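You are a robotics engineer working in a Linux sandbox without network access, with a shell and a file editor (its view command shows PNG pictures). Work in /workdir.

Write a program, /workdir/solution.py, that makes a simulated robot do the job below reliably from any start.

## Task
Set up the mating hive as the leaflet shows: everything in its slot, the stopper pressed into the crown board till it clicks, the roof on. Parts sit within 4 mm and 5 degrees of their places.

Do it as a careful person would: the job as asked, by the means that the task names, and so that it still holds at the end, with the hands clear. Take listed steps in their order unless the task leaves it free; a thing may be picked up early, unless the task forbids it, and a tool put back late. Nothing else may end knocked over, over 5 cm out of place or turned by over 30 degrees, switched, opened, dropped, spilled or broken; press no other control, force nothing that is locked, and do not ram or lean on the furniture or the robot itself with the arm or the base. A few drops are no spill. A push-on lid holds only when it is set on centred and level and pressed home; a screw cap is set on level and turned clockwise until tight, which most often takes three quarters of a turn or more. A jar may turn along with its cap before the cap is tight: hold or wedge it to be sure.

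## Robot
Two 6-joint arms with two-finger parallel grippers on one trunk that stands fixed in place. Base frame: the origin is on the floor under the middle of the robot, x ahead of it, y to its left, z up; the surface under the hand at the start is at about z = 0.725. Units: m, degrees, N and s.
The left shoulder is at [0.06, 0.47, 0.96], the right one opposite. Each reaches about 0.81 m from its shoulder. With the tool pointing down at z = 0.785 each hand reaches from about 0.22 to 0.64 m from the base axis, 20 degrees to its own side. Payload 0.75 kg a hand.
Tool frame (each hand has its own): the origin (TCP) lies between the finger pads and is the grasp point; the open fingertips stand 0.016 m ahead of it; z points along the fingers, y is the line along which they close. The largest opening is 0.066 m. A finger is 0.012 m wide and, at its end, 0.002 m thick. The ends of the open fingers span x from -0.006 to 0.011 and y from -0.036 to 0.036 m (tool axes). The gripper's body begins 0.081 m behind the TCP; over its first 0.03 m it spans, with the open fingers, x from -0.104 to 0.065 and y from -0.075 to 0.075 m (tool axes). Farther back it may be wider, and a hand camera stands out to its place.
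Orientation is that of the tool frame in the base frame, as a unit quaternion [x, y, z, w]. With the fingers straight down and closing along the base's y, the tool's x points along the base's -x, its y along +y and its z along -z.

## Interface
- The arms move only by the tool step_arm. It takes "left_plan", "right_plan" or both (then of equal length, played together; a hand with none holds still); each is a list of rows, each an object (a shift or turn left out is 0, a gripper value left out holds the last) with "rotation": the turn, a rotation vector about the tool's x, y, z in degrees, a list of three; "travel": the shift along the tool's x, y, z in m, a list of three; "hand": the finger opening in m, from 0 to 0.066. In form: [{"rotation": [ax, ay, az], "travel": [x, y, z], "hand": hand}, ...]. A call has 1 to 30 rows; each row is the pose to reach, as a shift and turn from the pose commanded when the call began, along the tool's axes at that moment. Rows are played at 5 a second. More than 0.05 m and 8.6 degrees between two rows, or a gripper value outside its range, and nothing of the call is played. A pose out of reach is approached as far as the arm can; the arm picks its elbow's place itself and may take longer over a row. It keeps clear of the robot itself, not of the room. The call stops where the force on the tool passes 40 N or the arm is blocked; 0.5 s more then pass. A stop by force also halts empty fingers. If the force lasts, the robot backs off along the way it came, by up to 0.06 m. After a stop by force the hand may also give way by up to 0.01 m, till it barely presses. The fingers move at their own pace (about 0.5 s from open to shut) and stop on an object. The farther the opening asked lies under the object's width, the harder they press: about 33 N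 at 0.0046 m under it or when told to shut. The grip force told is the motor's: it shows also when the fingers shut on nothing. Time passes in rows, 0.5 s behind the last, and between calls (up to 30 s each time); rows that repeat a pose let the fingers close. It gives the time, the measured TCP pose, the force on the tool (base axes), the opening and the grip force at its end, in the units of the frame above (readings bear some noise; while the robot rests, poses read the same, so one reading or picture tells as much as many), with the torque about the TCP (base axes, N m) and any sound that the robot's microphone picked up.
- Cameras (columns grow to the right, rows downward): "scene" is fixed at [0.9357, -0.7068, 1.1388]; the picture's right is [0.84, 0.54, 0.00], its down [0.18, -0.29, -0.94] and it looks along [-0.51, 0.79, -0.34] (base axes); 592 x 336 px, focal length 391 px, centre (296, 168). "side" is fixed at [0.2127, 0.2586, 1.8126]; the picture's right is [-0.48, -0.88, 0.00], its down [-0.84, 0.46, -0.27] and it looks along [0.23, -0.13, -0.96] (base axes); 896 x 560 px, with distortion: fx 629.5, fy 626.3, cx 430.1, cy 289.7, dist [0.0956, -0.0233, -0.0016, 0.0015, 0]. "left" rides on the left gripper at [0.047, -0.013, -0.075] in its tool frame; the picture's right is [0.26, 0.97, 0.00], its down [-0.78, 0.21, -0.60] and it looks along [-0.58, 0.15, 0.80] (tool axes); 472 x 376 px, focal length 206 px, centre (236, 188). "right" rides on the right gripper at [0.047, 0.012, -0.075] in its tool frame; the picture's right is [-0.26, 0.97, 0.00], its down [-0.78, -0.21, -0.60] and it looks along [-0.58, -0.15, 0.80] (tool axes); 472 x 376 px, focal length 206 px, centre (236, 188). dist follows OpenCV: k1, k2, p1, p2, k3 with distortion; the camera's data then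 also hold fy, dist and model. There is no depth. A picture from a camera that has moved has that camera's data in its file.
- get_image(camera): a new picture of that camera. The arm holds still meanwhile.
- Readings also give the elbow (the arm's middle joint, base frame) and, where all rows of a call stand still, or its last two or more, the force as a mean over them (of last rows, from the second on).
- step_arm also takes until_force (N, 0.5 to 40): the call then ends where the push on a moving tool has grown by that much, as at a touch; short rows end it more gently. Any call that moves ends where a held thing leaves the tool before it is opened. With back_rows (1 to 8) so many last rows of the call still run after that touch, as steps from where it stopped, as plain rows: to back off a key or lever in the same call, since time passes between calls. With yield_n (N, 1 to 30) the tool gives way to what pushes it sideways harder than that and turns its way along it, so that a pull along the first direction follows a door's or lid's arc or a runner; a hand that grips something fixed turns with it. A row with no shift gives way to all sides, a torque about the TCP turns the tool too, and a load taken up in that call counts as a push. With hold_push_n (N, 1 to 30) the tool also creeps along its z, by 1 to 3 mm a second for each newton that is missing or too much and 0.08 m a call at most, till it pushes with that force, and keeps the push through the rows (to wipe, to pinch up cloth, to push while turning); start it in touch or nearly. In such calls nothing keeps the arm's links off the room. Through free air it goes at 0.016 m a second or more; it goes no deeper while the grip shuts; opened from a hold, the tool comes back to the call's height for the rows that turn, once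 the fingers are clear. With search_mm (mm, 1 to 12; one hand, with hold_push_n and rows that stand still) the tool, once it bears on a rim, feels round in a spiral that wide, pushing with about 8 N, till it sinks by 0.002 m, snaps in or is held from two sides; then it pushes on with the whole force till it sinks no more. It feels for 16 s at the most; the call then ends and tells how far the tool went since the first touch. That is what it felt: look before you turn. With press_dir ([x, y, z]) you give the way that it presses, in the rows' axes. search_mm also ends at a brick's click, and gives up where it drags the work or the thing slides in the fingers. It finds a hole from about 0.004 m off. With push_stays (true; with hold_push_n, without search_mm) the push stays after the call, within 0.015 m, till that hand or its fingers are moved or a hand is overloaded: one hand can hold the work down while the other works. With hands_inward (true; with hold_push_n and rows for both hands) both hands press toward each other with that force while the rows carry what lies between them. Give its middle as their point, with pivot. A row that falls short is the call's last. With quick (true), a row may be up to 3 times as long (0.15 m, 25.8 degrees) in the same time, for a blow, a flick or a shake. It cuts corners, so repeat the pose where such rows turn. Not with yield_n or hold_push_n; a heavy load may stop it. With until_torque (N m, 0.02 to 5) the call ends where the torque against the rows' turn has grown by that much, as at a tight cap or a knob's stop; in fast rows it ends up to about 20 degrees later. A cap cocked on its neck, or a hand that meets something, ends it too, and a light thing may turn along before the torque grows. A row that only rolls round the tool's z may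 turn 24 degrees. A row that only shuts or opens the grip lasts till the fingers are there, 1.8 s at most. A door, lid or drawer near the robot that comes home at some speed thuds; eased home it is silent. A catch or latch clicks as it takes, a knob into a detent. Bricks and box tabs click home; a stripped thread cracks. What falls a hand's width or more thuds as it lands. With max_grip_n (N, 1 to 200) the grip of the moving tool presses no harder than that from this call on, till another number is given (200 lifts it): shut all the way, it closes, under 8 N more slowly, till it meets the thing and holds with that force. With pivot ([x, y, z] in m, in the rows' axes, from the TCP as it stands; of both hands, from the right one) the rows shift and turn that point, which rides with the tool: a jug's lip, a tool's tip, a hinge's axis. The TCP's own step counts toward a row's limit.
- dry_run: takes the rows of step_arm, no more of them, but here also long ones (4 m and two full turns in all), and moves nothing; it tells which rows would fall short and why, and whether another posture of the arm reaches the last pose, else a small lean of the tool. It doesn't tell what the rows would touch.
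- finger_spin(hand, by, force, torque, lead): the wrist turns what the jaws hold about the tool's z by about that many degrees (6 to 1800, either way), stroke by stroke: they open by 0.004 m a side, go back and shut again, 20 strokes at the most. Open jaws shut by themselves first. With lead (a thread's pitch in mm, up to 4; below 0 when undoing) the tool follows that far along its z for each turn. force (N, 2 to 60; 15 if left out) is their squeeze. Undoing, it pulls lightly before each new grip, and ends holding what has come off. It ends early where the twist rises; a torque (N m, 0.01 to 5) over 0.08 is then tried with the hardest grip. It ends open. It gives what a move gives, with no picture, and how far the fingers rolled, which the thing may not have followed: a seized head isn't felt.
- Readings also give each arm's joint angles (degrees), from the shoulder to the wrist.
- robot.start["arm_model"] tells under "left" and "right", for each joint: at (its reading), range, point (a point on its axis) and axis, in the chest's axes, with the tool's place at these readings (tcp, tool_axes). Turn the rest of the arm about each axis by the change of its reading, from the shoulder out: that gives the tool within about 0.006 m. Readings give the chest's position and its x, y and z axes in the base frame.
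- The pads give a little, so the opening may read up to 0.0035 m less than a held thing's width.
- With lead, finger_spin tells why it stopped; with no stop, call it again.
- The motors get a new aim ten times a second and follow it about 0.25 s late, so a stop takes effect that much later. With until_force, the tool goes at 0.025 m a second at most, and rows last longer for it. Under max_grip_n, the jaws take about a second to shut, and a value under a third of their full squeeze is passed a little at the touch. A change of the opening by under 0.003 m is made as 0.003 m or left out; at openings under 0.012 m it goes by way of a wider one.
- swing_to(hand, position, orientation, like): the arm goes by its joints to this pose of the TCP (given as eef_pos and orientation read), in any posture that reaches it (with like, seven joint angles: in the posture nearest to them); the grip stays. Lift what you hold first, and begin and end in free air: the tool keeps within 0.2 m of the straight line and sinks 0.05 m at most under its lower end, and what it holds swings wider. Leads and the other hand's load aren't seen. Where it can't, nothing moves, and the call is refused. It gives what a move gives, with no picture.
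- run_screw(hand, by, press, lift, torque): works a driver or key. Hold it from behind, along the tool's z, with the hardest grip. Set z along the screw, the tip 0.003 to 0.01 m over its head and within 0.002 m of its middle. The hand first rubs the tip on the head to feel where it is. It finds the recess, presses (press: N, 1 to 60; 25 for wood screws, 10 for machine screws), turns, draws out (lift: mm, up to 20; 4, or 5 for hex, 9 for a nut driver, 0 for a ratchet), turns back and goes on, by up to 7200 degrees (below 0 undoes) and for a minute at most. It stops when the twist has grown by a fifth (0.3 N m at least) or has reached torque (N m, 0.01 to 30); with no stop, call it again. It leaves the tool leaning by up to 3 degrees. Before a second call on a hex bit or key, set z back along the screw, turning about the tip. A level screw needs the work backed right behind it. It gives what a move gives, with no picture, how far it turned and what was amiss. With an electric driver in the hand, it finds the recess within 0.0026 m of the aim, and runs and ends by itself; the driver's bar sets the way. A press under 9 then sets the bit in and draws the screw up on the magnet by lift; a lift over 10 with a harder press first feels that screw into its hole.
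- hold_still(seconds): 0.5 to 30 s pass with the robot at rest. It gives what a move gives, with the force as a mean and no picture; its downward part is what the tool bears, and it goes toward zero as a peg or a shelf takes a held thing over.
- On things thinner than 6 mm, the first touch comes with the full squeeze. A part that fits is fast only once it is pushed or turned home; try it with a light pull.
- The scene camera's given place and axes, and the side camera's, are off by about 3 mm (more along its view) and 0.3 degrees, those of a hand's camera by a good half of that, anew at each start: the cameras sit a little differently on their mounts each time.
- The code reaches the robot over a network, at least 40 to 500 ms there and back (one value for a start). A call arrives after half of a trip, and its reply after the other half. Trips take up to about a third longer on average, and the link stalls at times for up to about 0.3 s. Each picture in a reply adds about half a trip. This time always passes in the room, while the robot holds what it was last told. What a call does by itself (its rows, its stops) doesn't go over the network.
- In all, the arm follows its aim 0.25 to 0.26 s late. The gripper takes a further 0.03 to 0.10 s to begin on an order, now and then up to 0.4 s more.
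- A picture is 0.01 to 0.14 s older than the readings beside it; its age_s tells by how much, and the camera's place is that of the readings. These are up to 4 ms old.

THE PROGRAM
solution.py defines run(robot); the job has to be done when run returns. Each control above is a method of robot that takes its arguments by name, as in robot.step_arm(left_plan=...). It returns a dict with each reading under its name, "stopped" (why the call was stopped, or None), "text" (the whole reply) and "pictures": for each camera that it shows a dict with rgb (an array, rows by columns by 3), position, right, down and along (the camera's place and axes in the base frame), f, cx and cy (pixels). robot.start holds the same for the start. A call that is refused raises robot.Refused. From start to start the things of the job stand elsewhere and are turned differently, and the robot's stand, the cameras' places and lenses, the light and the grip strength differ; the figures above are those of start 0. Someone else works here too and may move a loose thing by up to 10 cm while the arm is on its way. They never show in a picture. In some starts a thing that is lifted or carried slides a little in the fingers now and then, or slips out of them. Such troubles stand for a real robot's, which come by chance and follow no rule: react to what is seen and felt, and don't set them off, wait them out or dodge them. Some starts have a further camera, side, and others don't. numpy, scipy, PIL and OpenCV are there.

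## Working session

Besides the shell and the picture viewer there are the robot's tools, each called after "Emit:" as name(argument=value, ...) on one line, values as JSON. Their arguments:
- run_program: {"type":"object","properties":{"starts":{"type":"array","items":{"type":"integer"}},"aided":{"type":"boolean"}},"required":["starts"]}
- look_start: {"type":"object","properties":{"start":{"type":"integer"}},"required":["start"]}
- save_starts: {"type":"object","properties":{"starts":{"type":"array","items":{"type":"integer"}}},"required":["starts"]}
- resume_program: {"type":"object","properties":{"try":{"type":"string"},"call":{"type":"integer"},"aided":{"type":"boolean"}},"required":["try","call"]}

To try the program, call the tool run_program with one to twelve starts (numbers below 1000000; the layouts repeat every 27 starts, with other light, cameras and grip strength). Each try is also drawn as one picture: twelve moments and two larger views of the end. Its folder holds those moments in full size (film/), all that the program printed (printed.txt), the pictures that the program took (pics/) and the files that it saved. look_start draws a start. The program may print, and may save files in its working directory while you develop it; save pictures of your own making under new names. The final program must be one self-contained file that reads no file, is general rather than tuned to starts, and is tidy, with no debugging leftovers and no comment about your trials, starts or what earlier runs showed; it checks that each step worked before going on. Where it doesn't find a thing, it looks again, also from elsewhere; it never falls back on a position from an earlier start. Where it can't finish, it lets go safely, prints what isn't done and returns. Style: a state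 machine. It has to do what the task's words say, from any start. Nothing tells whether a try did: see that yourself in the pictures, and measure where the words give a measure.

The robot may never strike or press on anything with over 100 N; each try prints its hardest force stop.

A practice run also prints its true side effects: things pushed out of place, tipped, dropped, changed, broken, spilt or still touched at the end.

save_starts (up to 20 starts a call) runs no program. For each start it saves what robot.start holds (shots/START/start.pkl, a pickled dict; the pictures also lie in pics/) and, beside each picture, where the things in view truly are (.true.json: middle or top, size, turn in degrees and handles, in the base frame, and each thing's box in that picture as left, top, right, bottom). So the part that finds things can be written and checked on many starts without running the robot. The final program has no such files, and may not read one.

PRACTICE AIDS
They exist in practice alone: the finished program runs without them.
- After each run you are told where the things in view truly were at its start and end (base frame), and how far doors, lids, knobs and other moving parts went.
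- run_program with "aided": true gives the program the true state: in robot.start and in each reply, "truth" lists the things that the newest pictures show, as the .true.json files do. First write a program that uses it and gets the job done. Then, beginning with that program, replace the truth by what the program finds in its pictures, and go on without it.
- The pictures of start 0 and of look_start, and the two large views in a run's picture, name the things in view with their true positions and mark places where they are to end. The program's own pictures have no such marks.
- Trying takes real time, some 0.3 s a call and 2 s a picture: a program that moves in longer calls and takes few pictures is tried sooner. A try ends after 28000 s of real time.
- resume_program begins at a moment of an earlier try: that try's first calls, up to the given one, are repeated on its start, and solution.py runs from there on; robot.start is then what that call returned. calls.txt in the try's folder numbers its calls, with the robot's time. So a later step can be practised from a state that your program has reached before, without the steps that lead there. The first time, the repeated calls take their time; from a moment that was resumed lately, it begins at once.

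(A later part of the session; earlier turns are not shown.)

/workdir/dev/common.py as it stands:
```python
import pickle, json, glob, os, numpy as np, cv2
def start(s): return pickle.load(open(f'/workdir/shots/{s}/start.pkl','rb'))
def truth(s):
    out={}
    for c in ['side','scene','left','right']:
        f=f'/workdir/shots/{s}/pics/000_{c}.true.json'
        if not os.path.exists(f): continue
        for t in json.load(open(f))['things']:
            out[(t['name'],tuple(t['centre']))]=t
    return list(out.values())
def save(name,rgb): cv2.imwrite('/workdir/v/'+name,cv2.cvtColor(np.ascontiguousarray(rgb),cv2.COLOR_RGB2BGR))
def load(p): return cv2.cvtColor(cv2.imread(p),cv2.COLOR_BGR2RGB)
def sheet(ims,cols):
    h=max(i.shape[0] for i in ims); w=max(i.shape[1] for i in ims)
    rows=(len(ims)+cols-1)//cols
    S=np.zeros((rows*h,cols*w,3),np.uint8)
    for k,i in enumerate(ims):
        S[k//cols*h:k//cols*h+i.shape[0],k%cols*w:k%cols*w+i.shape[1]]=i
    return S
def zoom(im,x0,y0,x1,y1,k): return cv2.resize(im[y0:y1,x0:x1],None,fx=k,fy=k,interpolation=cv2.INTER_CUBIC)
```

View /workdir/v/a.png

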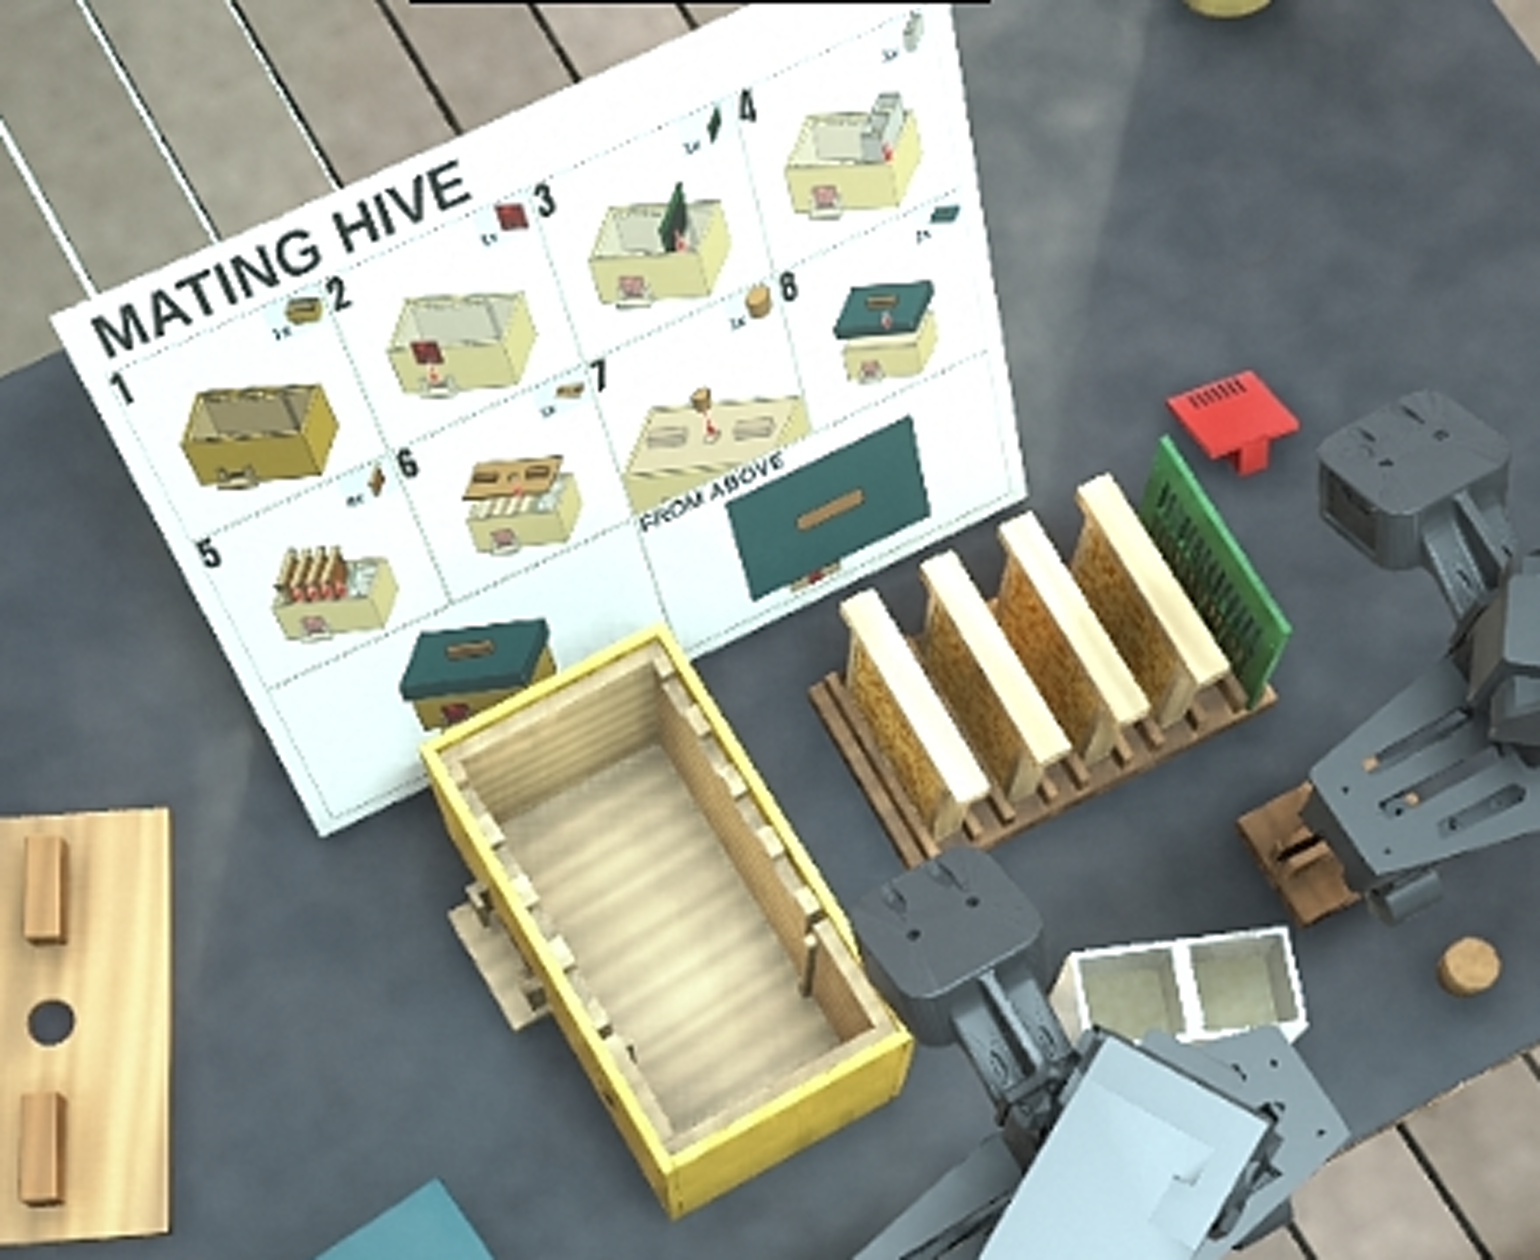

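```bash
cd /workdir/dev; python3 -c "
from common import *
for k in range(0,27,6):
    save('side%d.png'%k,sheet([start(s)['pictures']['side']['rgb'] for s in range(k,min(27,k+6))],2))
save('scene.png',sheet([start(s)['pictures']['scene']['rgb'] for s in range(0,12)],3))
for s in range(40):
    d=start(s);print(s,list(d['pictures']),d['left_eef_pos'],d['right_eef_pos'],d['chest position'], [ (c,d['pictures'][c]['position'].round(2).tolist(),d['pictures'][c]['f']) for c in ('scene','side') if c in d['pictures']], d['pictures']['left']['f'],d['pictures']['right']['f'])
"
```

```text
0 ['scene', 'right', 'left', 'side'] [0.2673, 0.1099, 1.0724] [0.3362, -0.1068, 1.0483] [-0.0001, 0.0, 0.9597] [('scene', [0.94, -0.71, 1.14], 391.2), ('side', [0.21, 0.26, 1.81], 629.5)] 205.7 205.7
1 ['scene', 'right', 'left', 'side'] [0.3458, 0.067, 0.9749] [0.3383, -0.245, 1.0732] [0.0001, 0.0, 0.9599] [('scene', [0.19, -0.81, 1.23], 364.5), ('side', [0.71, -0.06, 1.82], 760.0)] 205.7 205.7
2 ['scene', 'right', 'left', 'side'] [0.2691, 0.105, 1.0713] [0.2736, -0.0922, 1.0765] [0.0, 0.0, 0.96] [('scene', [0.1, -0.65, 1.19], 366.1), ('side', [0.09, 0.18, 1.79], 760.0)] 205.7 205.7
3 ['scene', 'right', 'left', 'side'] [0.2627, 0.1218, 1.0869] [0.3597, -0.2106, 1.0092] [0.0, 0.0001, 0.96] [('scene', [0.03, -0.73, 1.25], 461.6), ('side', [0.18, -0.01, 1.86], 760.0)] 205.7 205.7
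4 ['scene', 'right', 'left', 'side'] [0.3504, 0.0353, 1.0061] [0.3851, -0.2512, 1.063] [0.0001, 0.0001, 0.9601] [('scene', [0.16, -0.86, 1.23], 377.3), ('side', [0.14, 0.02, 1.85], 760.0)] 205.7 205.7
5 ['scene', 'right', 'left', 'side'] [0.2849, 0.0466, 1.0654] [0.3591, -0.2124, 1.0556] [-0.0001, -0.0, 0.9599] [('scene', [0.21, -0.78, 1.21], 373.6), ('side', [0.27, 0.34, 1.81], 496.5)] 205.7 205.7
6 ['scene', 'right', 'left', 'side'] [0.2835, 0.0547, 1.0587] [0.3297, -0.257, 1.0808] [0.0, -0.0002, 0.96] [('scene', [0.09, -0.84, 1.22], 389.2), ('side', [-0.0, 0.41, 2.14], 726.0)] 205.7 205.7
7 ['scene', 'right', 'left', 'side'] [0.3343, 0.1119, 0.9752] [0.4114, -0.273, 1.0437] [0.0, -0.0001, 0.9599] [('scene', [0.99, -0.67, 1.15], 433.9), ('side', [0.15, -0.06, 1.82], 760.0)] 205.7 205.7
8 ['scene', 'right', 'left', 'side'] [0.2632, 0.1211, 1.0763] [0.3823, -0.1653, 0.9757] [-0.0, -0.0, 0.96] [('scene', [0.32, -0.78, 1.32], 397.9), ('side', [0.11, 0.18, 1.86], 760.0)] 205.7 205.7
9 ['scene', 'right', 'left', 'side'] [0.2731, 0.095, 1.0866] [0.3014, -0.7382, 0.9667] [0.0001, -0.0001, 0.9601] [('scene', [1.27, -1.25, 1.33], 461.6), ('side', [0.08, -0.07, 1.99], 760.0)] 205.7 205.7
10 ['scene', 'right', 'left', 'side'] [0.3466, 0.0627, 1.0243] [0.3933, -0.2578, 1.0227] [-0.0, -0.0001, 0.9598] [('scene', [0.06, -0.8, 1.2], 461.6), ('side', [0.44, 0.27, 1.89], 514.8)] 205.7 205.7
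11 ['scene', 'right', 'left', 'side'] [0.2859, 0.0395, 1.0442] [0.3345, -0.2509, 1.0653] [0.0, 0.0001, 0.9601] [('scene', [0.19, -0.82, 1.23], 418.2), ('side', [0.11, 0.2, 2.14], 760.0)] 205.7 205.7
12 ['scene', 'right', 'left', 'side'] [0.3367, 0.1036, 0.9757] [0.3769, -0.1774, 0.9965] [-0.0001, -0.0, 0.9601] [('scene', [-0.05, -1.04, 1.41], 461.6), ('side', [0.22, -0.48, 1.69], 513.2)] 205.7 205.7
13 ['scene', 'right', 'left', 'side'] [0.269, 0.1059, 1.0593] [0.383, -0.1644, 0.9753] [-0.0001, 0.0, 0.9599] [('scene', [0.86, -1.12, 1.36], 461.6), ('side', [-0.15, -0.67, 1.92], 760.0)] 205.7 205.7
14 ['scene', 'right', 'left', 'side'] [0.3503, 0.0371, 0.9736] [0.3265, -0.2608, 1.0832] [0.0001, 0.0003, 0.9599] [('scene', [-0.01, -1.14, 1.36], 461.6), ('side', [0.57, 0.1, 1.87], 510.6)] 205.7 205.7
15 ['scene', 'right', 'left', 'side'] [0.3486, 0.044, 0.9745] [0.4503, -0.3467, 1.0319] [-0.0001, -0.0, 0.9599] [('scene', [0.06, -0.84, 1.29], 351.0), ('side', [0.09, -0.07, 1.84], 760.0)] 205.7 205.7
16 ['scene', 'right', 'left', 'side'] [0.3074, 0.1748, 1.0686] [0.3796, -0.1714, 0.9751] [-0.0001, -0.0001, 0.9598] [('scene', [0.72, -0.68, 1.26], 435.2), ('side', [0.17, 0.08, 1.84], 727.9)] 205.7 205.7
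17 ['scene', 'right', 'left', 'side'] [0.3518, -0.0029, 0.9736] [0.3371, -0.3567, 1.0992] [0.0, -0.0001, 0.96] [('scene', [0.07, -0.87, 1.23], 399.0), ('side', [0.1, -0.13, 1.82], 760.0)] 205.7 205.7
18 ['scene', 'right', 'left', 'side'] [0.3269, 0.1346, 1.0232] [0.364, -0.203, 1.0002] [-0.0001, -0.0002, 0.96] [('scene', [0.82, -0.8, 1.27], 395.5), ('side', [-0.03, 0.14, 2.2], 760.0)] 205.7 205.7
19 ['scene', 'right', 'left', 'side'] [0.288, 0.0117, 1.0569] [0.4073, -0.4074, 1.0971] [-0.0001, -0.0001, 0.9601] [('scene', [1.04, -0.66, 1.16], 409.3), ('side', [0.12, -0.3, 1.81], 586.3)] 205.7 205.7
20 ['scene', 'right', 'left', 'side'] [0.3367, 0.1039, 0.9754] [0.3672, -0.1974, 1.0105] [0.0, -0.0001, 0.9599] [('scene', [-0.02, -0.76, 1.26], 418.2), ('side', [0.49, 0.17, 1.9], 624.0)] 205.7 205.7
21 ['scene', 'right', 'left', 'side'] [0.3473, 0.0574, 0.9747] [0.3841, -0.26, 1.0615] [0.0, 0.0001, 0.9601] [('scene', [0.01, -1.1, 1.45], 461.6), ('side', [0.68, 0.06, 1.87], 708.4)] 205.7 205.7
22 ['scene', 'right', 'left', 'side'] [0.335, 0.1111, 0.9758] [0.2993, -0.1878, 1.0841] [0.0001, 0.0, 0.96] [('scene', [-0.02, -0.68, 1.28], 461.6), ('side', [0.24, -0.09, 1.86], 675.9)] 205.7 205.7
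23 ['scene', 'right', 'left', 'side'] [0.2882, 0.0099, 1.0389] [0.3932, -0.3955, 1.057] [-0.0001, -0.0001, 0.9599] [('scene', [0.07, -0.86, 1.22], 361.4), ('side', [0.17, -0.04, 1.85], 760.0)] 205.7 205.7
24 ['scene', 'right', 'left', 'side'] [0.3509, 0.0237, 0.9747] [0.3663, -0.3437, 1.0609] [0.0, -0.0001, 0.96] [('scene', [-0.4, -1.5, 1.44], 461.6), ('side', [0.32, -0.01, 1.9], 687.9)] 205.7 205.7
25 ['scene', 'right', 'left', 'side'] [0.3376, 0.1021, 1.0024] [0.3594, -0.2682, 1.0937] [0.0, 0.0, 0.9601] [('scene', [0.2, -0.87, 1.15], 413.2), ('side', [0.39, 0.16, 1.83], 506.6)] 205.7 205.7
26 ['scene', 'right', 'left', 'side'] [0.3456, 0.0682, 0.9751] [0.4566, -0.3405, 1.0274] [0.0001, -0.0001, 0.9598] [('scene', [0.23, -0.88, 1.25], 371.5), ('side', [0.11, -0.0, 1.81], 760.0)] 205.7 205.7
27 ['scene', 'right', 'left', 'side'] [0.3112, 0.1683, 1.0524] [0.3176, -0.1541, 1.0684] [0.0, 0.0, 0.9598] [('scene', [0.72, -0.78, 1.17], 375.7), ('side', [0.18, 0.71, 1.58], 494.1)] 205.7 205.7
28 ['scene', 'right', 'left', 'side'] [0.2853, 0.0425, 1.0451] [0.3545, -0.2204, 1.015] [-0.0, 0.0001, 0.9599] [('scene', [0.86, -0.78, 1.2], 447.2), ('side', [0.23, 0.02, 1.82], 760.0)] 205.7 205.7
29 ['scene', 'right', 'left', 'side'] [0.318, 0.1531, 1.04] [0.317, -0.1556, 1.0572] [0.0, -0.0001, 0.96] [('scene', [0.17, -0.69, 1.15], 372.4), ('side', [0.15, 0.03, 1.8], 626.0)] 205.7 205.7
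30 ['scene', 'right', 'left', 'side'] [0.3224, 0.1442, 1.0155] [0.3041, -0.1797, 1.1042] [0.0001, 0.0001, 0.9601] [('scene', [0.05, -0.71, 1.31], 461.6), ('side', [0.15, 0.21, 1.85], 745.2)] 205.7 205.7
31 ['scene', 'right', 'left', 'side'] [0.3485, 0.0549, 1.0335] [0.3458, -0.2332, 1.0387] [0.0, -0.0, 0.96] [('scene', [0.02, -0.8, 1.24], 420.8), ('side', [0.02, 0.1, 1.81], 760.0)] 205.7 205.7
32 ['scene', 'right', 'left', 'side'] [0.3363, 0.1083, 1.0353] [0.3062, -0.1764, 1.091] [-0.0, 0.0001, 0.96] [('scene', [0.12, -0.74, 1.23], 381.9), ('side', [0.17, 0.17, 1.81], 760.0)] 205.7 205.7
33 ['scene', 'right', 'left', 'side'] [0.3474, 0.0574, 0.9751] [0.3955, -0.248, 1.0378] [-0.0001, 0.0, 0.9599] [('scene', [-0.02, -0.76, 1.31], 442.6), ('side', [0.56, 0.14, 1.87], 692.4)] 205.7 205.7
34 ['scene', 'right', 'left', 'side'] [0.2827, 0.0573, 1.0484] [0.2997, -0.1881, 1.1058] [-0.0001, 0.0002, 0.9598] [('scene', [0.28, -0.84, 1.26], 363.5), ('side', [0.57, -0.15, 1.82], 630.9)] 205.7 205.7
35 ['scene', 'right', 'left', 'side'] [0.3833, 0.1648, 0.976] [0.3217, -0.1447, 1.0001] [0.0001, 0.0002, 0.96] [('scene', [0.22, -0.78, 1.27], 398.3), ('side', [0.65, 0.09, 1.88], 723.6)] 205.7 205.7
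36 ['scene', 'right', 'left', 'side'] [0.3257, 0.1363, 1.0369] [0.3081, -0.1721, 1.0581] [0.0, 0.0, 0.9602] [('scene', [-0.01, -1.06, 1.26], 461.6), ('side', [0.12, 0.25, 1.81], 596.8)] 205.7 205.7
37 ['scene', 'right', 'left', 'side'] [0.3414, 0.0871, 0.9756] [0.3039, -0.1802, 1.0764] [-0.0001, 0.0001, 0.9599] [('scene', [0.21, -0.82, 1.26], 461.6), ('side', [0.12, 0.21, 1.86], 752.8)] 205.7 205.7
38 ['scene', 'right', 'left', 'side'] [0.3419, 0.0871, 1.0141] [0.3876, -0.2656, 1.0538] [0.0001, -0.0001, 0.9601] [('scene', [-0.0, -1.09, 1.39], 461.6), ('side', [0.29, 0.34, 1.78], 464.4)] 205.7 205.7
39 ['scene', 'right', 'left', 'side'] [0.3413, 0.0857, 0.9755] [0.3766, -0.1781, 1.0046] [-0.0001, 0.0001, 0.96] [('scene', [0.19, -0.81, 1.22], 363.0), ('side', [0.7, 0.06, 1.88], 760.0)] 205.7 205.7
```

View /workdir/v/side0.png

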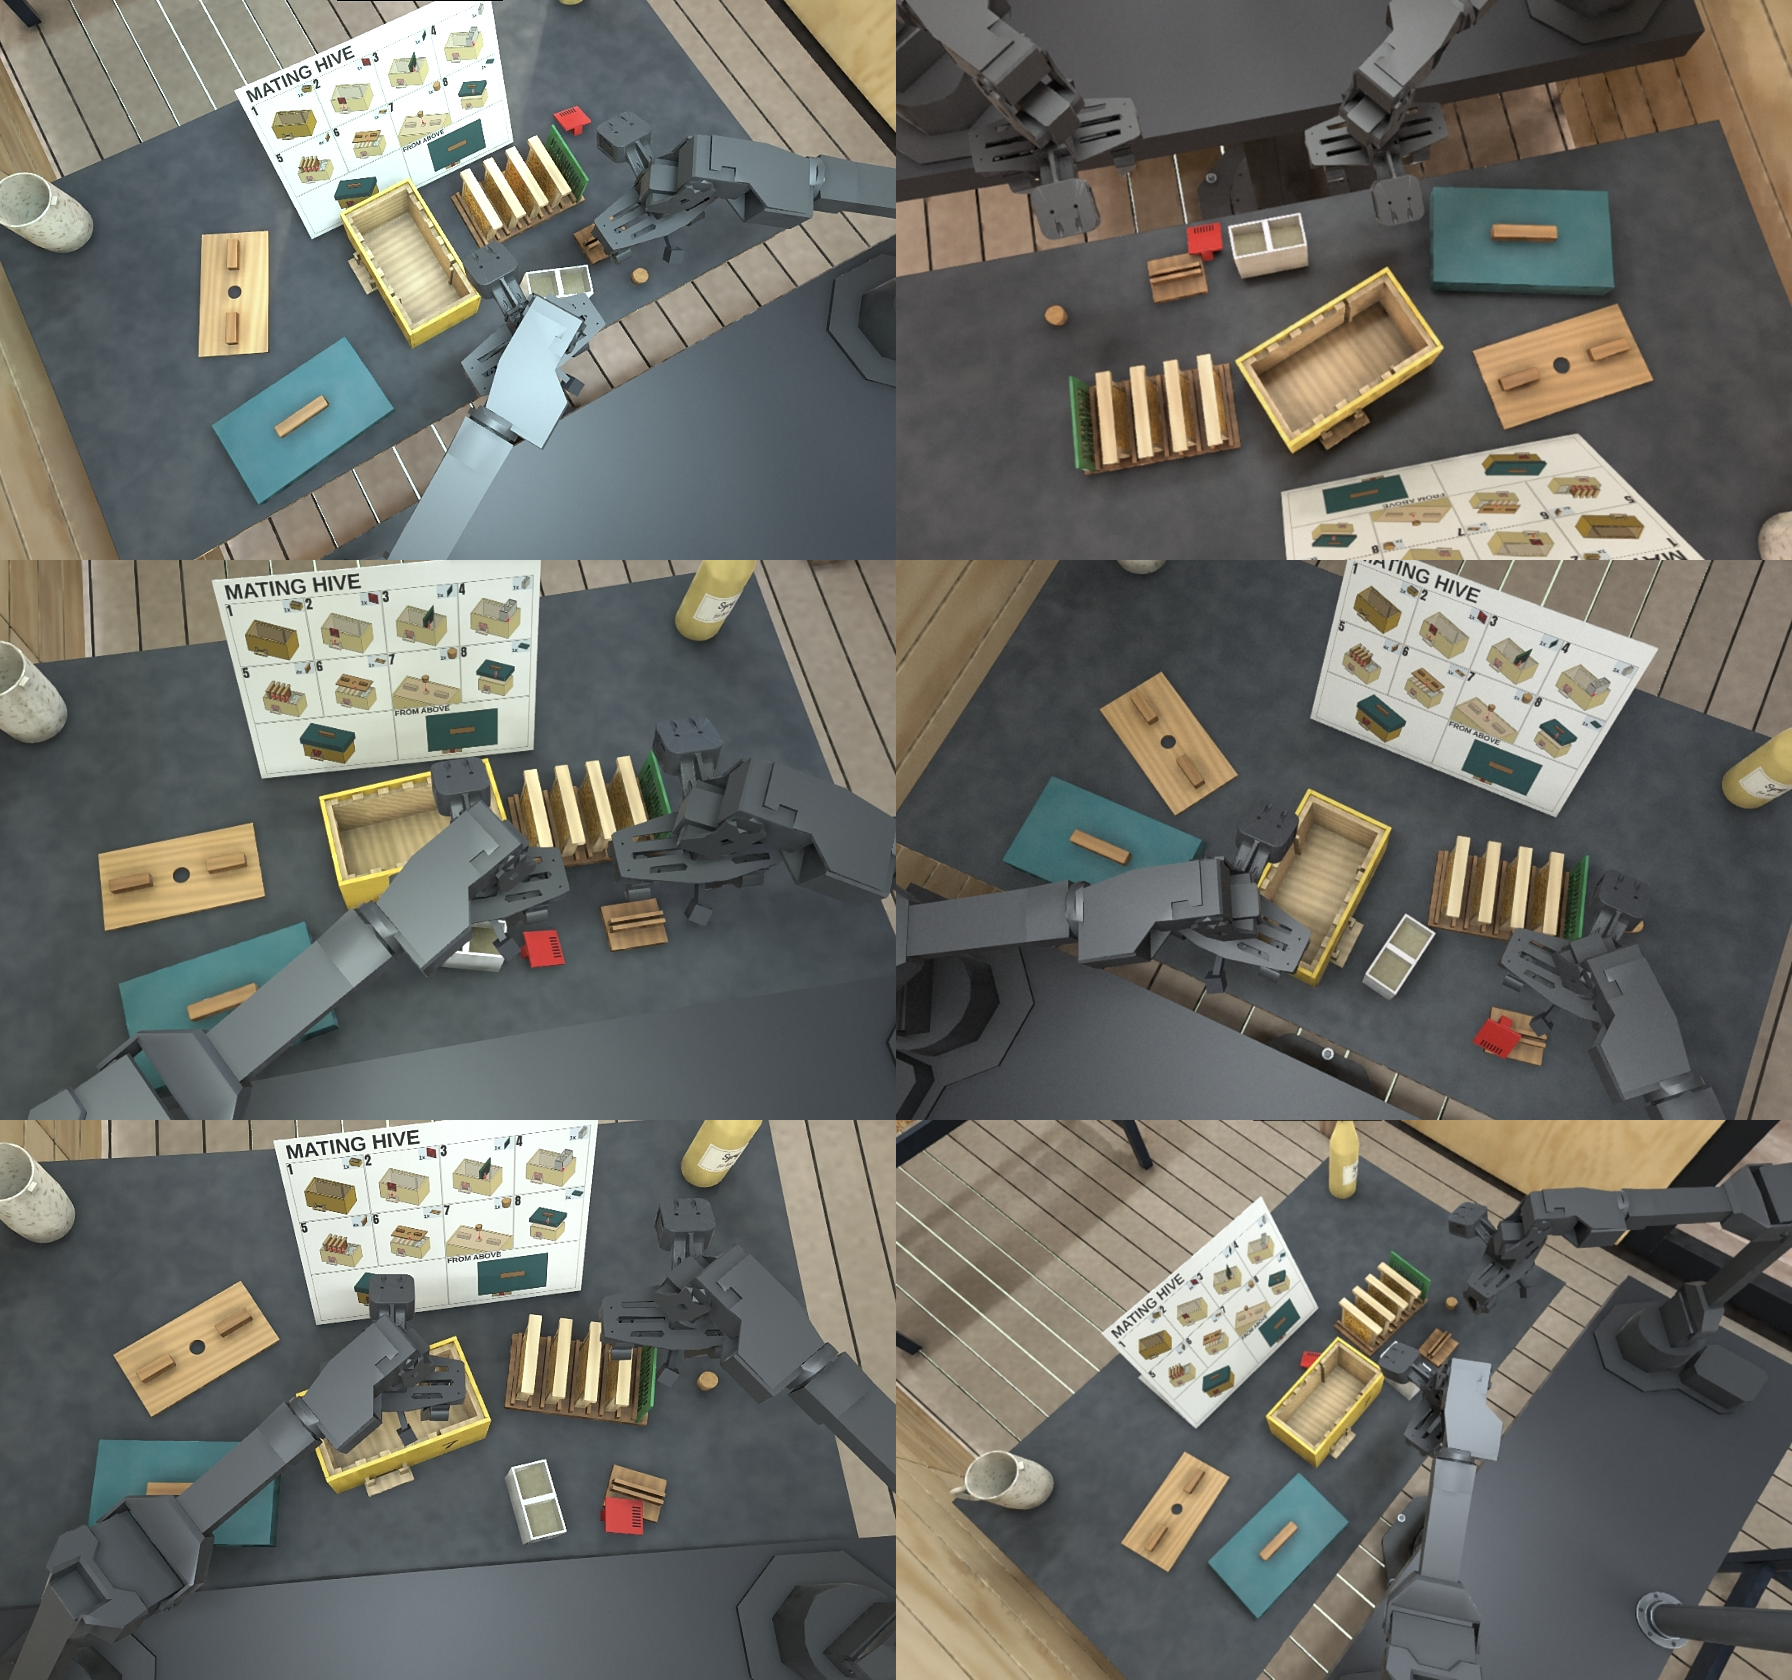

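View /workdir/v/scene.png

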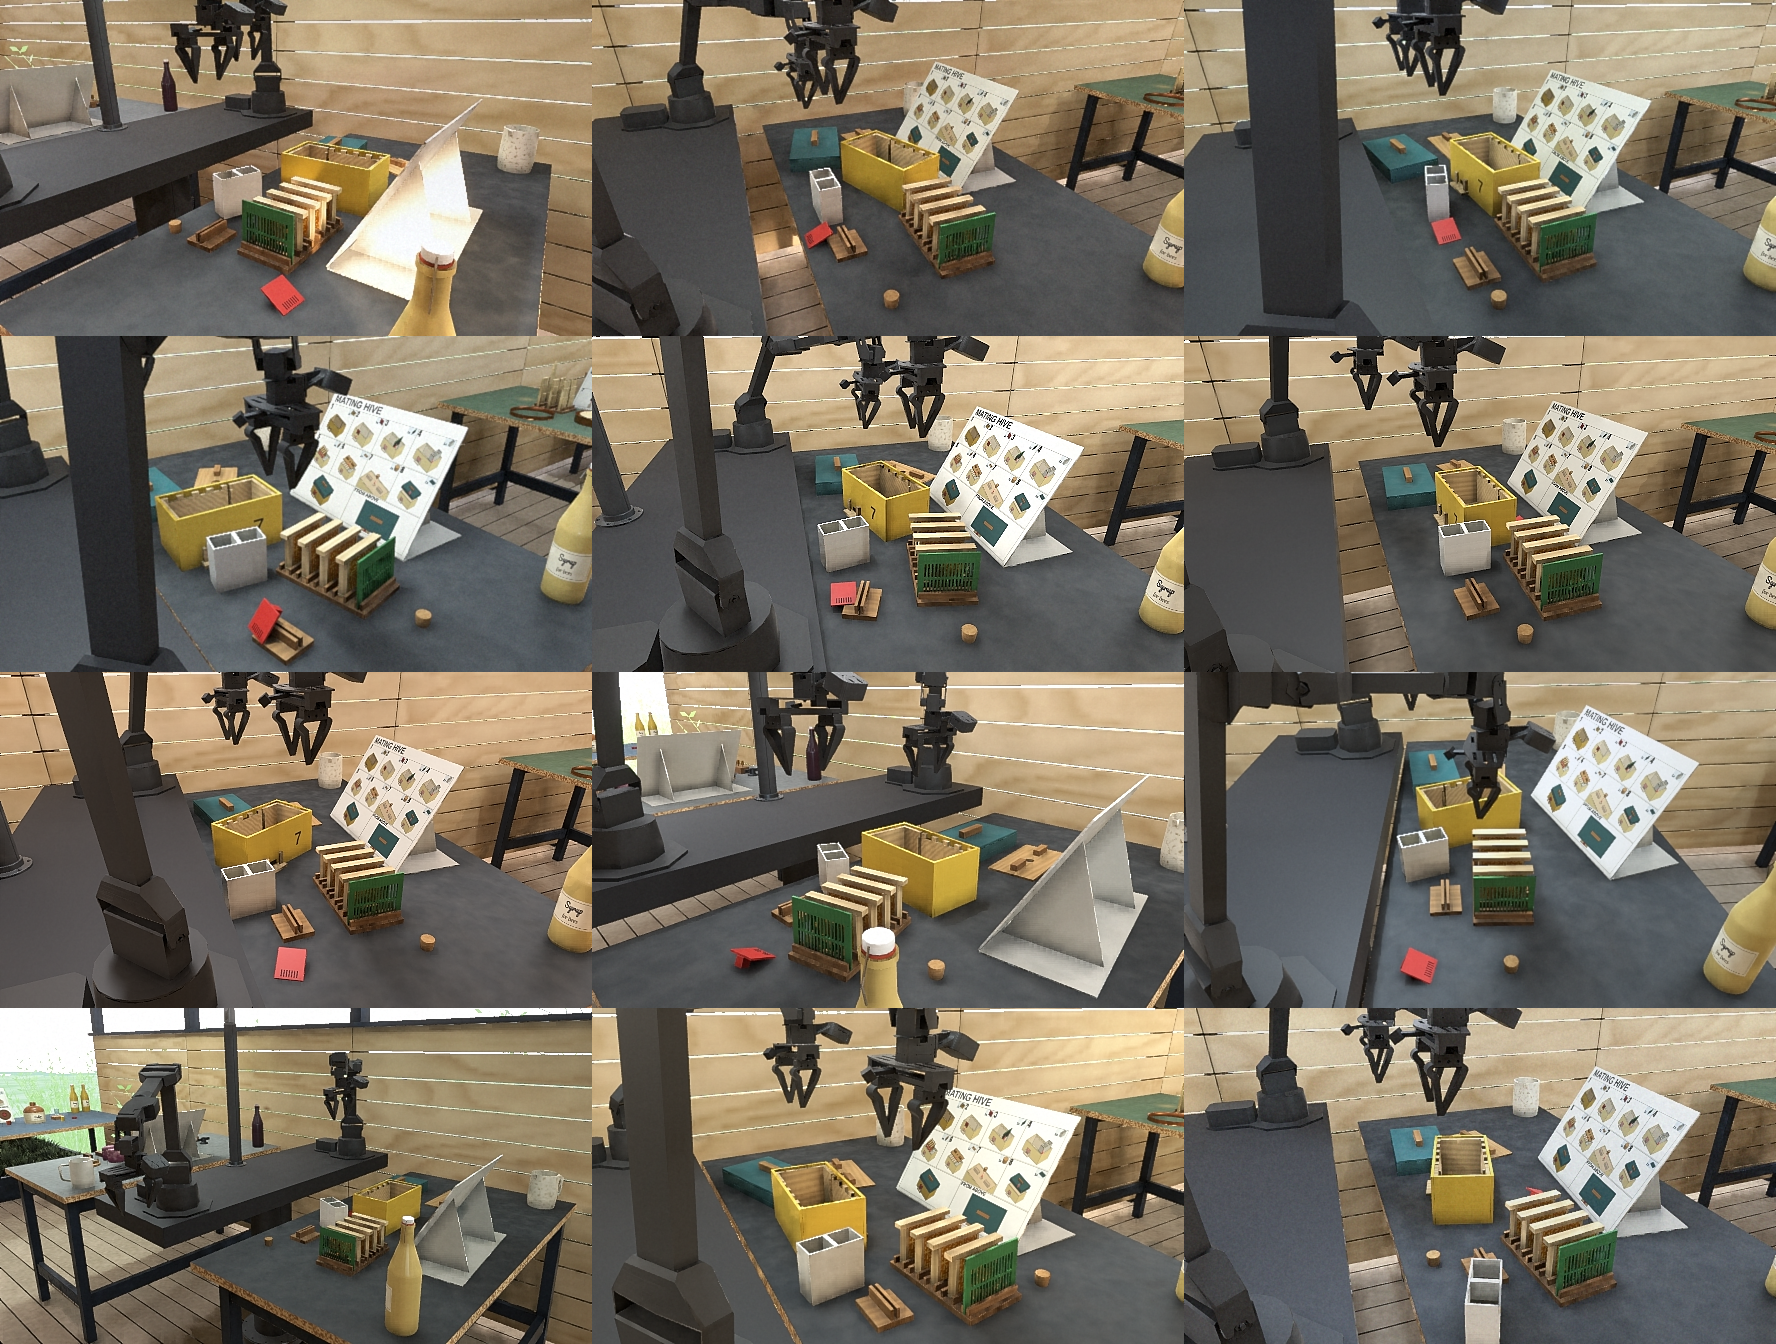

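```bash
cd /workdir; cat > solution.py <<'E'
import numpy as np, time, sys, os, platform
from scipy.spatial.transform import Rotation as Rot
def run(robot):
    print(platform.python_version(), os.cpu_count(), os.getcwd())
    print([m for m in dir(robot) if not m.startswith('_')])
    def show(r):
        print({k:v for k,v in r.items() if k not in('pictures','text','truth')}, list(r.get('pictures',{})))
        print(r['text']); print('---')
    t=time.time()
    r=robot.step_arm(right_plan=[{"travel":[0,0,0]}]*2); show(r); print(time.time()-t)
    r=robot.step_arm(right_plan=[{"travel":[-0.02*i,0,0]} for i in range(1,6)]); show(r); print(time.time()-t)
    r=robot.hold_still(seconds=1); show(r); print(time.time()-t)
    r=robot.get_image(camera='right'); show(r); print(time.time()-t)
    r=robot.dry_run(right_plan=[{"travel":[-0.6,0,0]}]); show(r)
    r=robot.swing_to(hand='right',position=[0.45,-0.2,0.95],orientation=[0,1,0,0]); show(r); print(time.time()-t)
    r=robot.get_image(camera='right'); print(r.get('truth'))
    r=robot.step_arm(right_plan=[{"hand":0.0}]*3); show(r)
    r=robot.get_image(camera='right')
    r=robot.get_image(camera='scene')
    t=time.process_time(); a=np.random.rand(300,300)
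    for i in range(100): a@a
    print('cpu',time.process_time()-t)
    t=time.process_time(); s=0
    for i in range(3000000): s+=i
    print('cpu',time.process_time()-t)
E
python3 -c "
import time,numpy as np
t=time.process_time(); s=0
def f():
  s=0
  for i in range(3000000): s+=i
f();print(time.process_time()-t)"
```

```text
0.143880464
```

Emit:
run_program(starts=[0], aided=true)

```text
start 0: the program ran to its end; ended at 10 s after 10 calls; force stops 0; side effects: none; picture: runs/003_start0/film.png
truly, at the start (base frame, m): mating hive middle [0.519, 0.141, 0.784], turned -179.0 degrees; fondant feeder middle [0.364, -0.062, 0.773], turned 159.0 degrees; comb frame middle [0.553, -0.025, 0.781], turned -91.0 degrees; comb frame middle [0.552, -0.069, 0.781], turned -91.0 degrees; comb frame middle [0.551, -0.113, 0.781], turned -91.0 degrees; comb frame middle [0.55, -0.157, 0.781], turned -91.0 degrees; queen excluder middle [0.549, -0.197, 0.786], turned -91.0 degrees; entrance slide middle [0.637, -0.279, 0.73], turned -98.0 degrees; crown board middle [0.639, 0.42, 0.736], turned 155.0 degrees; hive roof middle [0.378, 0.403, 0.758], turned -84.0 degrees; stopper middle [0.319, -0.217, 0.736], turned 32.0 degrees; slide holder middle [0.41, -0.2, 0.741], turned 0.0 degrees; frame holder middle [0.551, -0.109, 0.738], turned -91.0 degrees
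truly, at the end (base frame, m): mating hive middle [0.519, 0.141, 0.784], turned -179.0 degrees; fondant feeder middle [0.364, -0.062, 0.773], turned 159.0 degrees; comb frame middle [0.553, -0.025, 0.781], turned -91.0 degrees; comb frame middle [0.552, -0.069, 0.781], turned -91.0 degrees; comb frame middle [0.551, -0.113, 0.781], turned -91.0 degrees; comb frame middle [0.55, -0.157, 0.781], turned -91.0 degrees; queen excluder middle [0.549, -0.197, 0.786], turned -91.0 degrees; entrance slide middle [0.637, -0.279, 0.73], turned -98.0 degrees; crown board middle [0.639, 0.42, 0.736], turned 155.0 degrees; hive roof middle [0.378, 0.403, 0.758], turned -84.0 degrees; stopper middle [0.319, -0.217, 0.736], turned 32.0 degrees; slide holder middle [0.41, -0.2, 0.741], turned 0.0 degrees; frame holder middle [0.551, -0.109, 0.738], turned -91.0 degrees; leaflet middle [0.756, 0.045, 0.858], turned -91.0 degrees
hive roof', 'centre': [0.378, 0.403, 0.758], 'size': [0.254, 0.148, 0.066], 'yaw': -84.0, 'tilt': 0, 'foot_top_z': [0.725, 0.791]}, {'name': 'stopper', 'centre': [0.319, -0.217, 0.736], 'size': [0.027, 0.027, 0.022], 'yaw': 32.0, 'tilt': 0, 'foot_top_z': [0.725, 0.747]}, {'name': 'slide holder', 'centre': [0.41, -0.2, 0.741], 'size': [0.065, 0.08, 0.032], 'yaw': 0.0, 'tilt': 0, 'foot_top_z': [0.725, 0.757]}, {'name': 'frame holder', 'centre': [0.551, -0.109, 0.738], 'size': [0.214, 0.12, 0.026], 'yaw': -91.0, 'tilt': 0, 'foot_top_z': [0.725, 0.751]}, {'name': 'leaflet', 'centre': [0.756, 0.045, 0.858], 'size': [0.42, 0.193, 0.265], 'yaw': -91.0, 'tilt': 0, 'foot_top_z': [0.725, 0.99]}]
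{'stopped': None, 'clock': 9.5, 'left_eef_pos': [0.2672, 0.11, 1.0724], 'left_orientation': [0.002, 1.0, 0.007, -0.004], 'left_ft_force': [-0.9, 0.7, 0.3], 'left_mean force': [-0.42, 0.48, -0.16], 'left_moment': [-0.05, 0.04, -0.01], 'left_width': 0.066, 'left_grasp_force': 0.1, 'left_joint angles': [60.1, 12.0, 0.0, 72.1, 0.0, 96.9, 59.8], 'left_elbow': [0.12, 0.366, 1.2411], 'right_eef_pos': [0.4482, -0.2008, 0.9342], 'right_orientation': [-0.001, 1.0, -0.01, -0.015], 'right_ft_force': [3.7, 3.0, -0.7], 'right_mean force': [4.4, 3.06, -0.44], 'right_moment': [0.05, 0.02, -0.03], 'right_width': 0.0, 'right_grasp_force': 22.9, 'right_joint angles': [34.7, 26.6, 0.0, 76.4, 0.0, 79.1, 34.5], 'right_elbow': [0.214, -0.3629, 1.2019], "right joints allow a turn about the tool's z of": [140.0, -210.0], 'chest position': [-0.0001, 0.0, 0.9597], 'chest axes': [[1.0, 0.0, 0.0], [0.0, 1.0, 0.0], [0.0, 0.0, 1.0]]} []
clock: 9.5
left_eef_pos: [0.2672, 0.11, 1.0724]
left_orientation: [0.002, 1.0, 0.007, -0.004]
left_ft_force: [-0.9, 0.7, 0.3]
left_mean force: [-0.42, 0.48, -0.16]
left_moment: [-0.05, 0.04, -0.01]
left_width: 0.066
left_grasp_force: 0.1
left_joint angles: [60.1, 12.0, 0.0, 72.1, 0.0, 96.9, 59.8]
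left_elbow: [0.12, 0.366, 1.2411]
right_eef_pos: [0.4482, -0.2008, 0.9342]
right_orientation: [-0.001, 1.0, -0.01, -0.015]
right_ft_force: [3.7, 3.0, -0.7]
right_mean force: [4.4, 3.06, -0.44]
right_moment: [0.05, 0.02, -0.03]
right_width: 0.0
right_grasp_force: 22.9
right_joint angles: [34.7, 26.6, 0.0, 76.4, 0.0, 79.1, 34.5]
right_elbow: [0.214, -0.3629, 1.2019]
right joints allow a turn about the tool's z of: [140.0, -210.0]
chest position: [-0.0001, 0.0, 0.9597]
chest axes: [[1.0, 0.0, 0.0], [0.0, 1.0, 0.0], [0.0, 0.0, 1.0]]
---
cpu 0.06494704499999998
cpu 0.08044664900000004
```

```bash
cd /workdir; ls -R runs/003_start0; cat runs/003_start0/calls.txt; grep -v "^left_\|^chest\|^{" runs/003_start0/printed.txt | cut -c1-400
```

```text
runs/003_start0:
calls.txt
film
film.png
pics
printed.txt
solution.py

runs/003_start0/film:
00_0s.png
01_0s.png
02_5s.png
03_5s.png
04_5s.png
05_5s.png
06_10s.png
07_10s.png
08_10s.png
09_10s.png
10_10s.png
11_10s.png

runs/003_start0/pics:
000_left.json
000_left.png
000_right.json
000_right.png
000_scene.json
000_scene.png
000_side.json
000_side.png
004_right.json
004_right.png
008_right.json
008_right.png
010_right.json
010_right.png
011_scene.json
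011_scene.png
1 1.1 s step_arm
2 2.9 s step_arm
3 4.7 s hold_still
4 4.9 s get_image
5 5.3 s dry_run
6 7.3 s swing_to
7 7.5 s get_image
8 9.5 s step_arm
9 9.8 s get_image
10 10.2 s get_image
3.13.15 2 /workdir/runs/003_start0
['Refused', 'start']
clock: 1.1
right_eef_pos: [0.3362, -0.1067, 1.0483]
right_orientation: [-0.002, 1.0, -0.007, -0.005]
right_ft_force: [-0.5, 0.5, 0.4]
right_mean force: [0.28, 0.35, 0.32]
right_moment: [0.0, -0.02, -0.02]
right_width: 0.066
right_grasp_force: 0.1
right_joint angles: [52.7, 20.5, 0.0, 64.1, 0.0, 96.3, 52.4]
right_elbow: [0.157, -0.342, 1.2199]
right joints allow a turn about the tool's z of: [120.0, -220.0]
---
0.41144299507141113
clock: 2.9
right_eef_pos: [0.4353, -0.1067, 1.048]
right_orientation: [0.0, 1.0, -0.006, -0.006]
right_ft_force: [-5.9, -6.0, -3.7]
right_moment: [0.06, -0.06, 0.0]
right_width: 0.066
right_grasp_force: 0.0
right_joint angles: [44.1, 41.9, 0.0, 27.9, 0.0, 111.3, 44.1]
right_elbow: [0.2359, -0.3, 1.1441]
right joints allow a turn about the tool's z of: [130.0, -210.0]
---
1.0176448822021484
clock: 4.7
right_eef_pos: [0.4355, -0.1064, 1.0484]
right_orientation: [0.0, 1.0, -0.005, -0.006]
right_ft_force: [-5.3, -6.1, -3.3]
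right_mean force: [-6.28, -5.8, -3.68]
right_moment: [0.06, -0.1, -0.06]
right_width: 0.066
right_grasp_force: 0.1
right_joint angles: [44.1, 42.0, 0.0, 27.5, 0.0, 111.5, 44.0]
right_elbow: [0.236, -0.3, 1.1431]
---
1.530836582183838
taken
---
2.0311851501464844
right hand would fall short: row 1 (row 1: the arm is stretched; short by 0.591 m and 0.0 degrees; no clear posture reaches the last pose from here)
---
clock: 7.3
right_eef_pos: [0.449, -0.2005, 0.9345]
right_orientation: [-0.001, 1.0, -0.01, -0.015]
right_ft_force: [5.0, 4.0, 0.6]
right_moment: [-0.13, 0.02, 0.04]
right_width: 0.066
right_grasp_force: 0.1
right_joint angles: [34.7, 26.7, 0.0, 76.3, 0.0, 79.1, 34.5]
right_elbow: [0.2142, -0.3631, 1.2009]
---
3.3290367126464844
[{'name': 'mating hive', 'centre': [0.519, 0.141, 0.784], 'size': [0.238, 0.154, 0.118], 'yaw': -179.0, 'tilt': 0, 'foot_top_z': [0.725, 0.843]}, {'name': 'fondant feeder', 'centre': [0.364, -0.062, 0.773], 'size': [0.049, 0.102, 0.097], 'yaw': 159.0, 'tilt': 0, 'foot_top_z': [0.725, 0.822]}, {'name': 'comb frame', 'centre': [0.553, -0.025, 0.781], 'size': [0.018, 0.118, 0.088], 'yaw': -91.0, 'til
clock: 9.5
right_eef_pos: [0.4482, -0.2008, 0.9342]
right_orientation: [-0.001, 1.0, -0.01, -0.015]
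right_ft_force: [3.7, 3.0, -0.7]
right_mean force: [4.4, 3.06, -0.44]
right_moment: [0.05, 0.02, -0.03]
right_width: 0.0
right_grasp_force: 22.9
right_joint angles: [34.7, 26.6, 0.0, 76.4, 0.0, 79.1, 34.5]
right_elbow: [0.214, -0.3629, 1.2019]
right joints allow a turn about the tool's z of: [140.0, -210.0]
---
cpu 0.06494704499999998
cpu 0.08044664900000004
```

View /workdir/runs/003_start0/film.png

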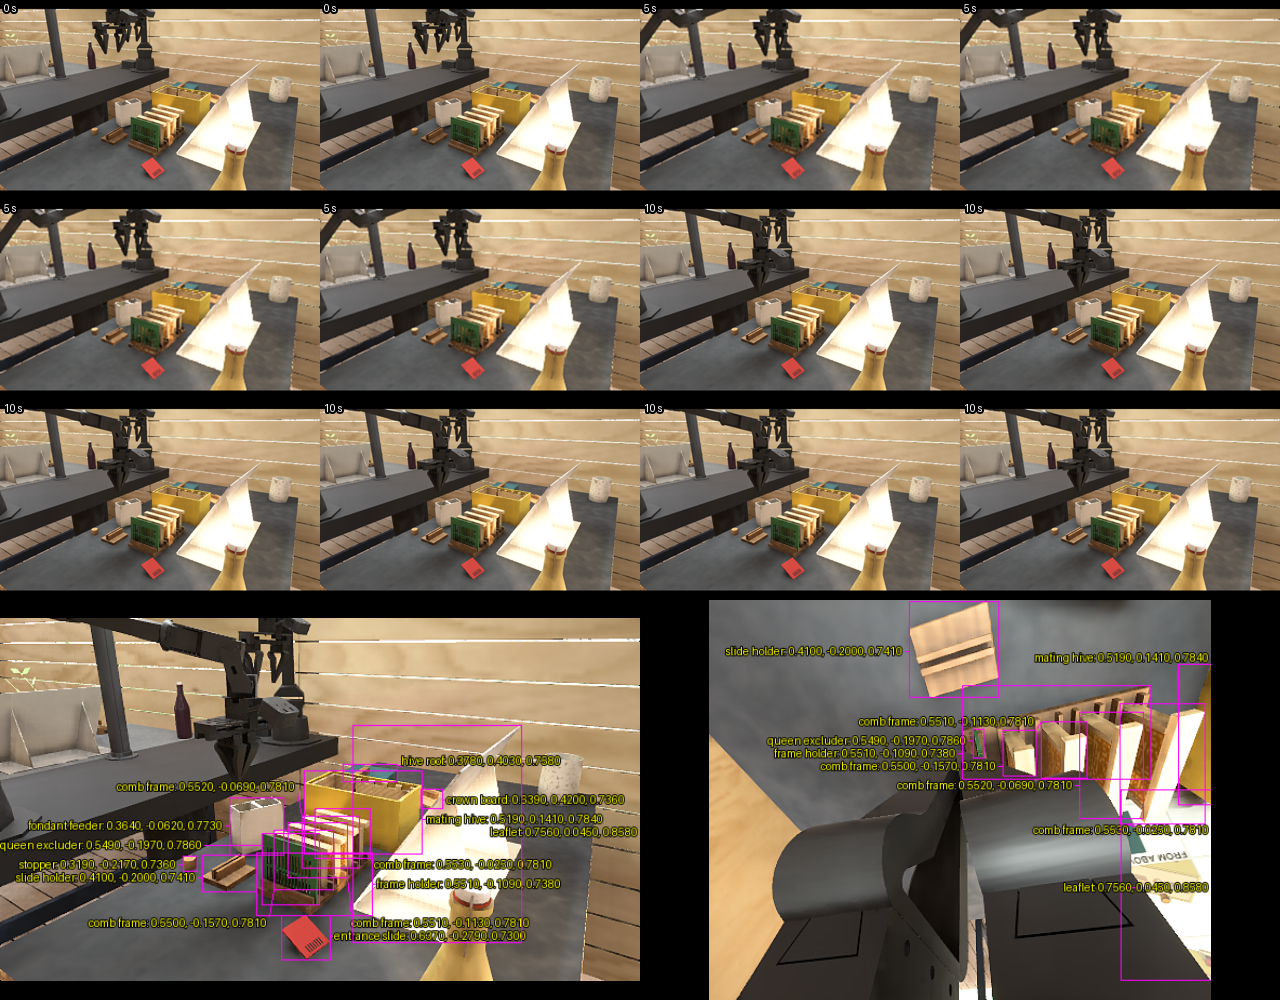

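```bash
cd /workdir/dev; python3 -c "
from common import *
ims=[load('../runs/003_start0/pics/'+n+'.png') for n in ['000_left','000_right','008_right','010_right']]
save('a.png',cv2.resize(sheet(ims,2),None,fx=1.7,fy=1.7,interpolation=cv2.INTER_CUBIC))
"; cat ../runs/003_start0/pics/008_right.json
```

```text
{"position": [0.403, -0.1863, 1.0097], "right": [0.2538, 0.9668, -0.0278], "down": [0.794, -0.1918, 0.5769], "along": [0.5525, -0.1684, -0.8164], "f": 205.7, "cx": 236.0, "cy": 188.0, "age_s": 0.03}
```

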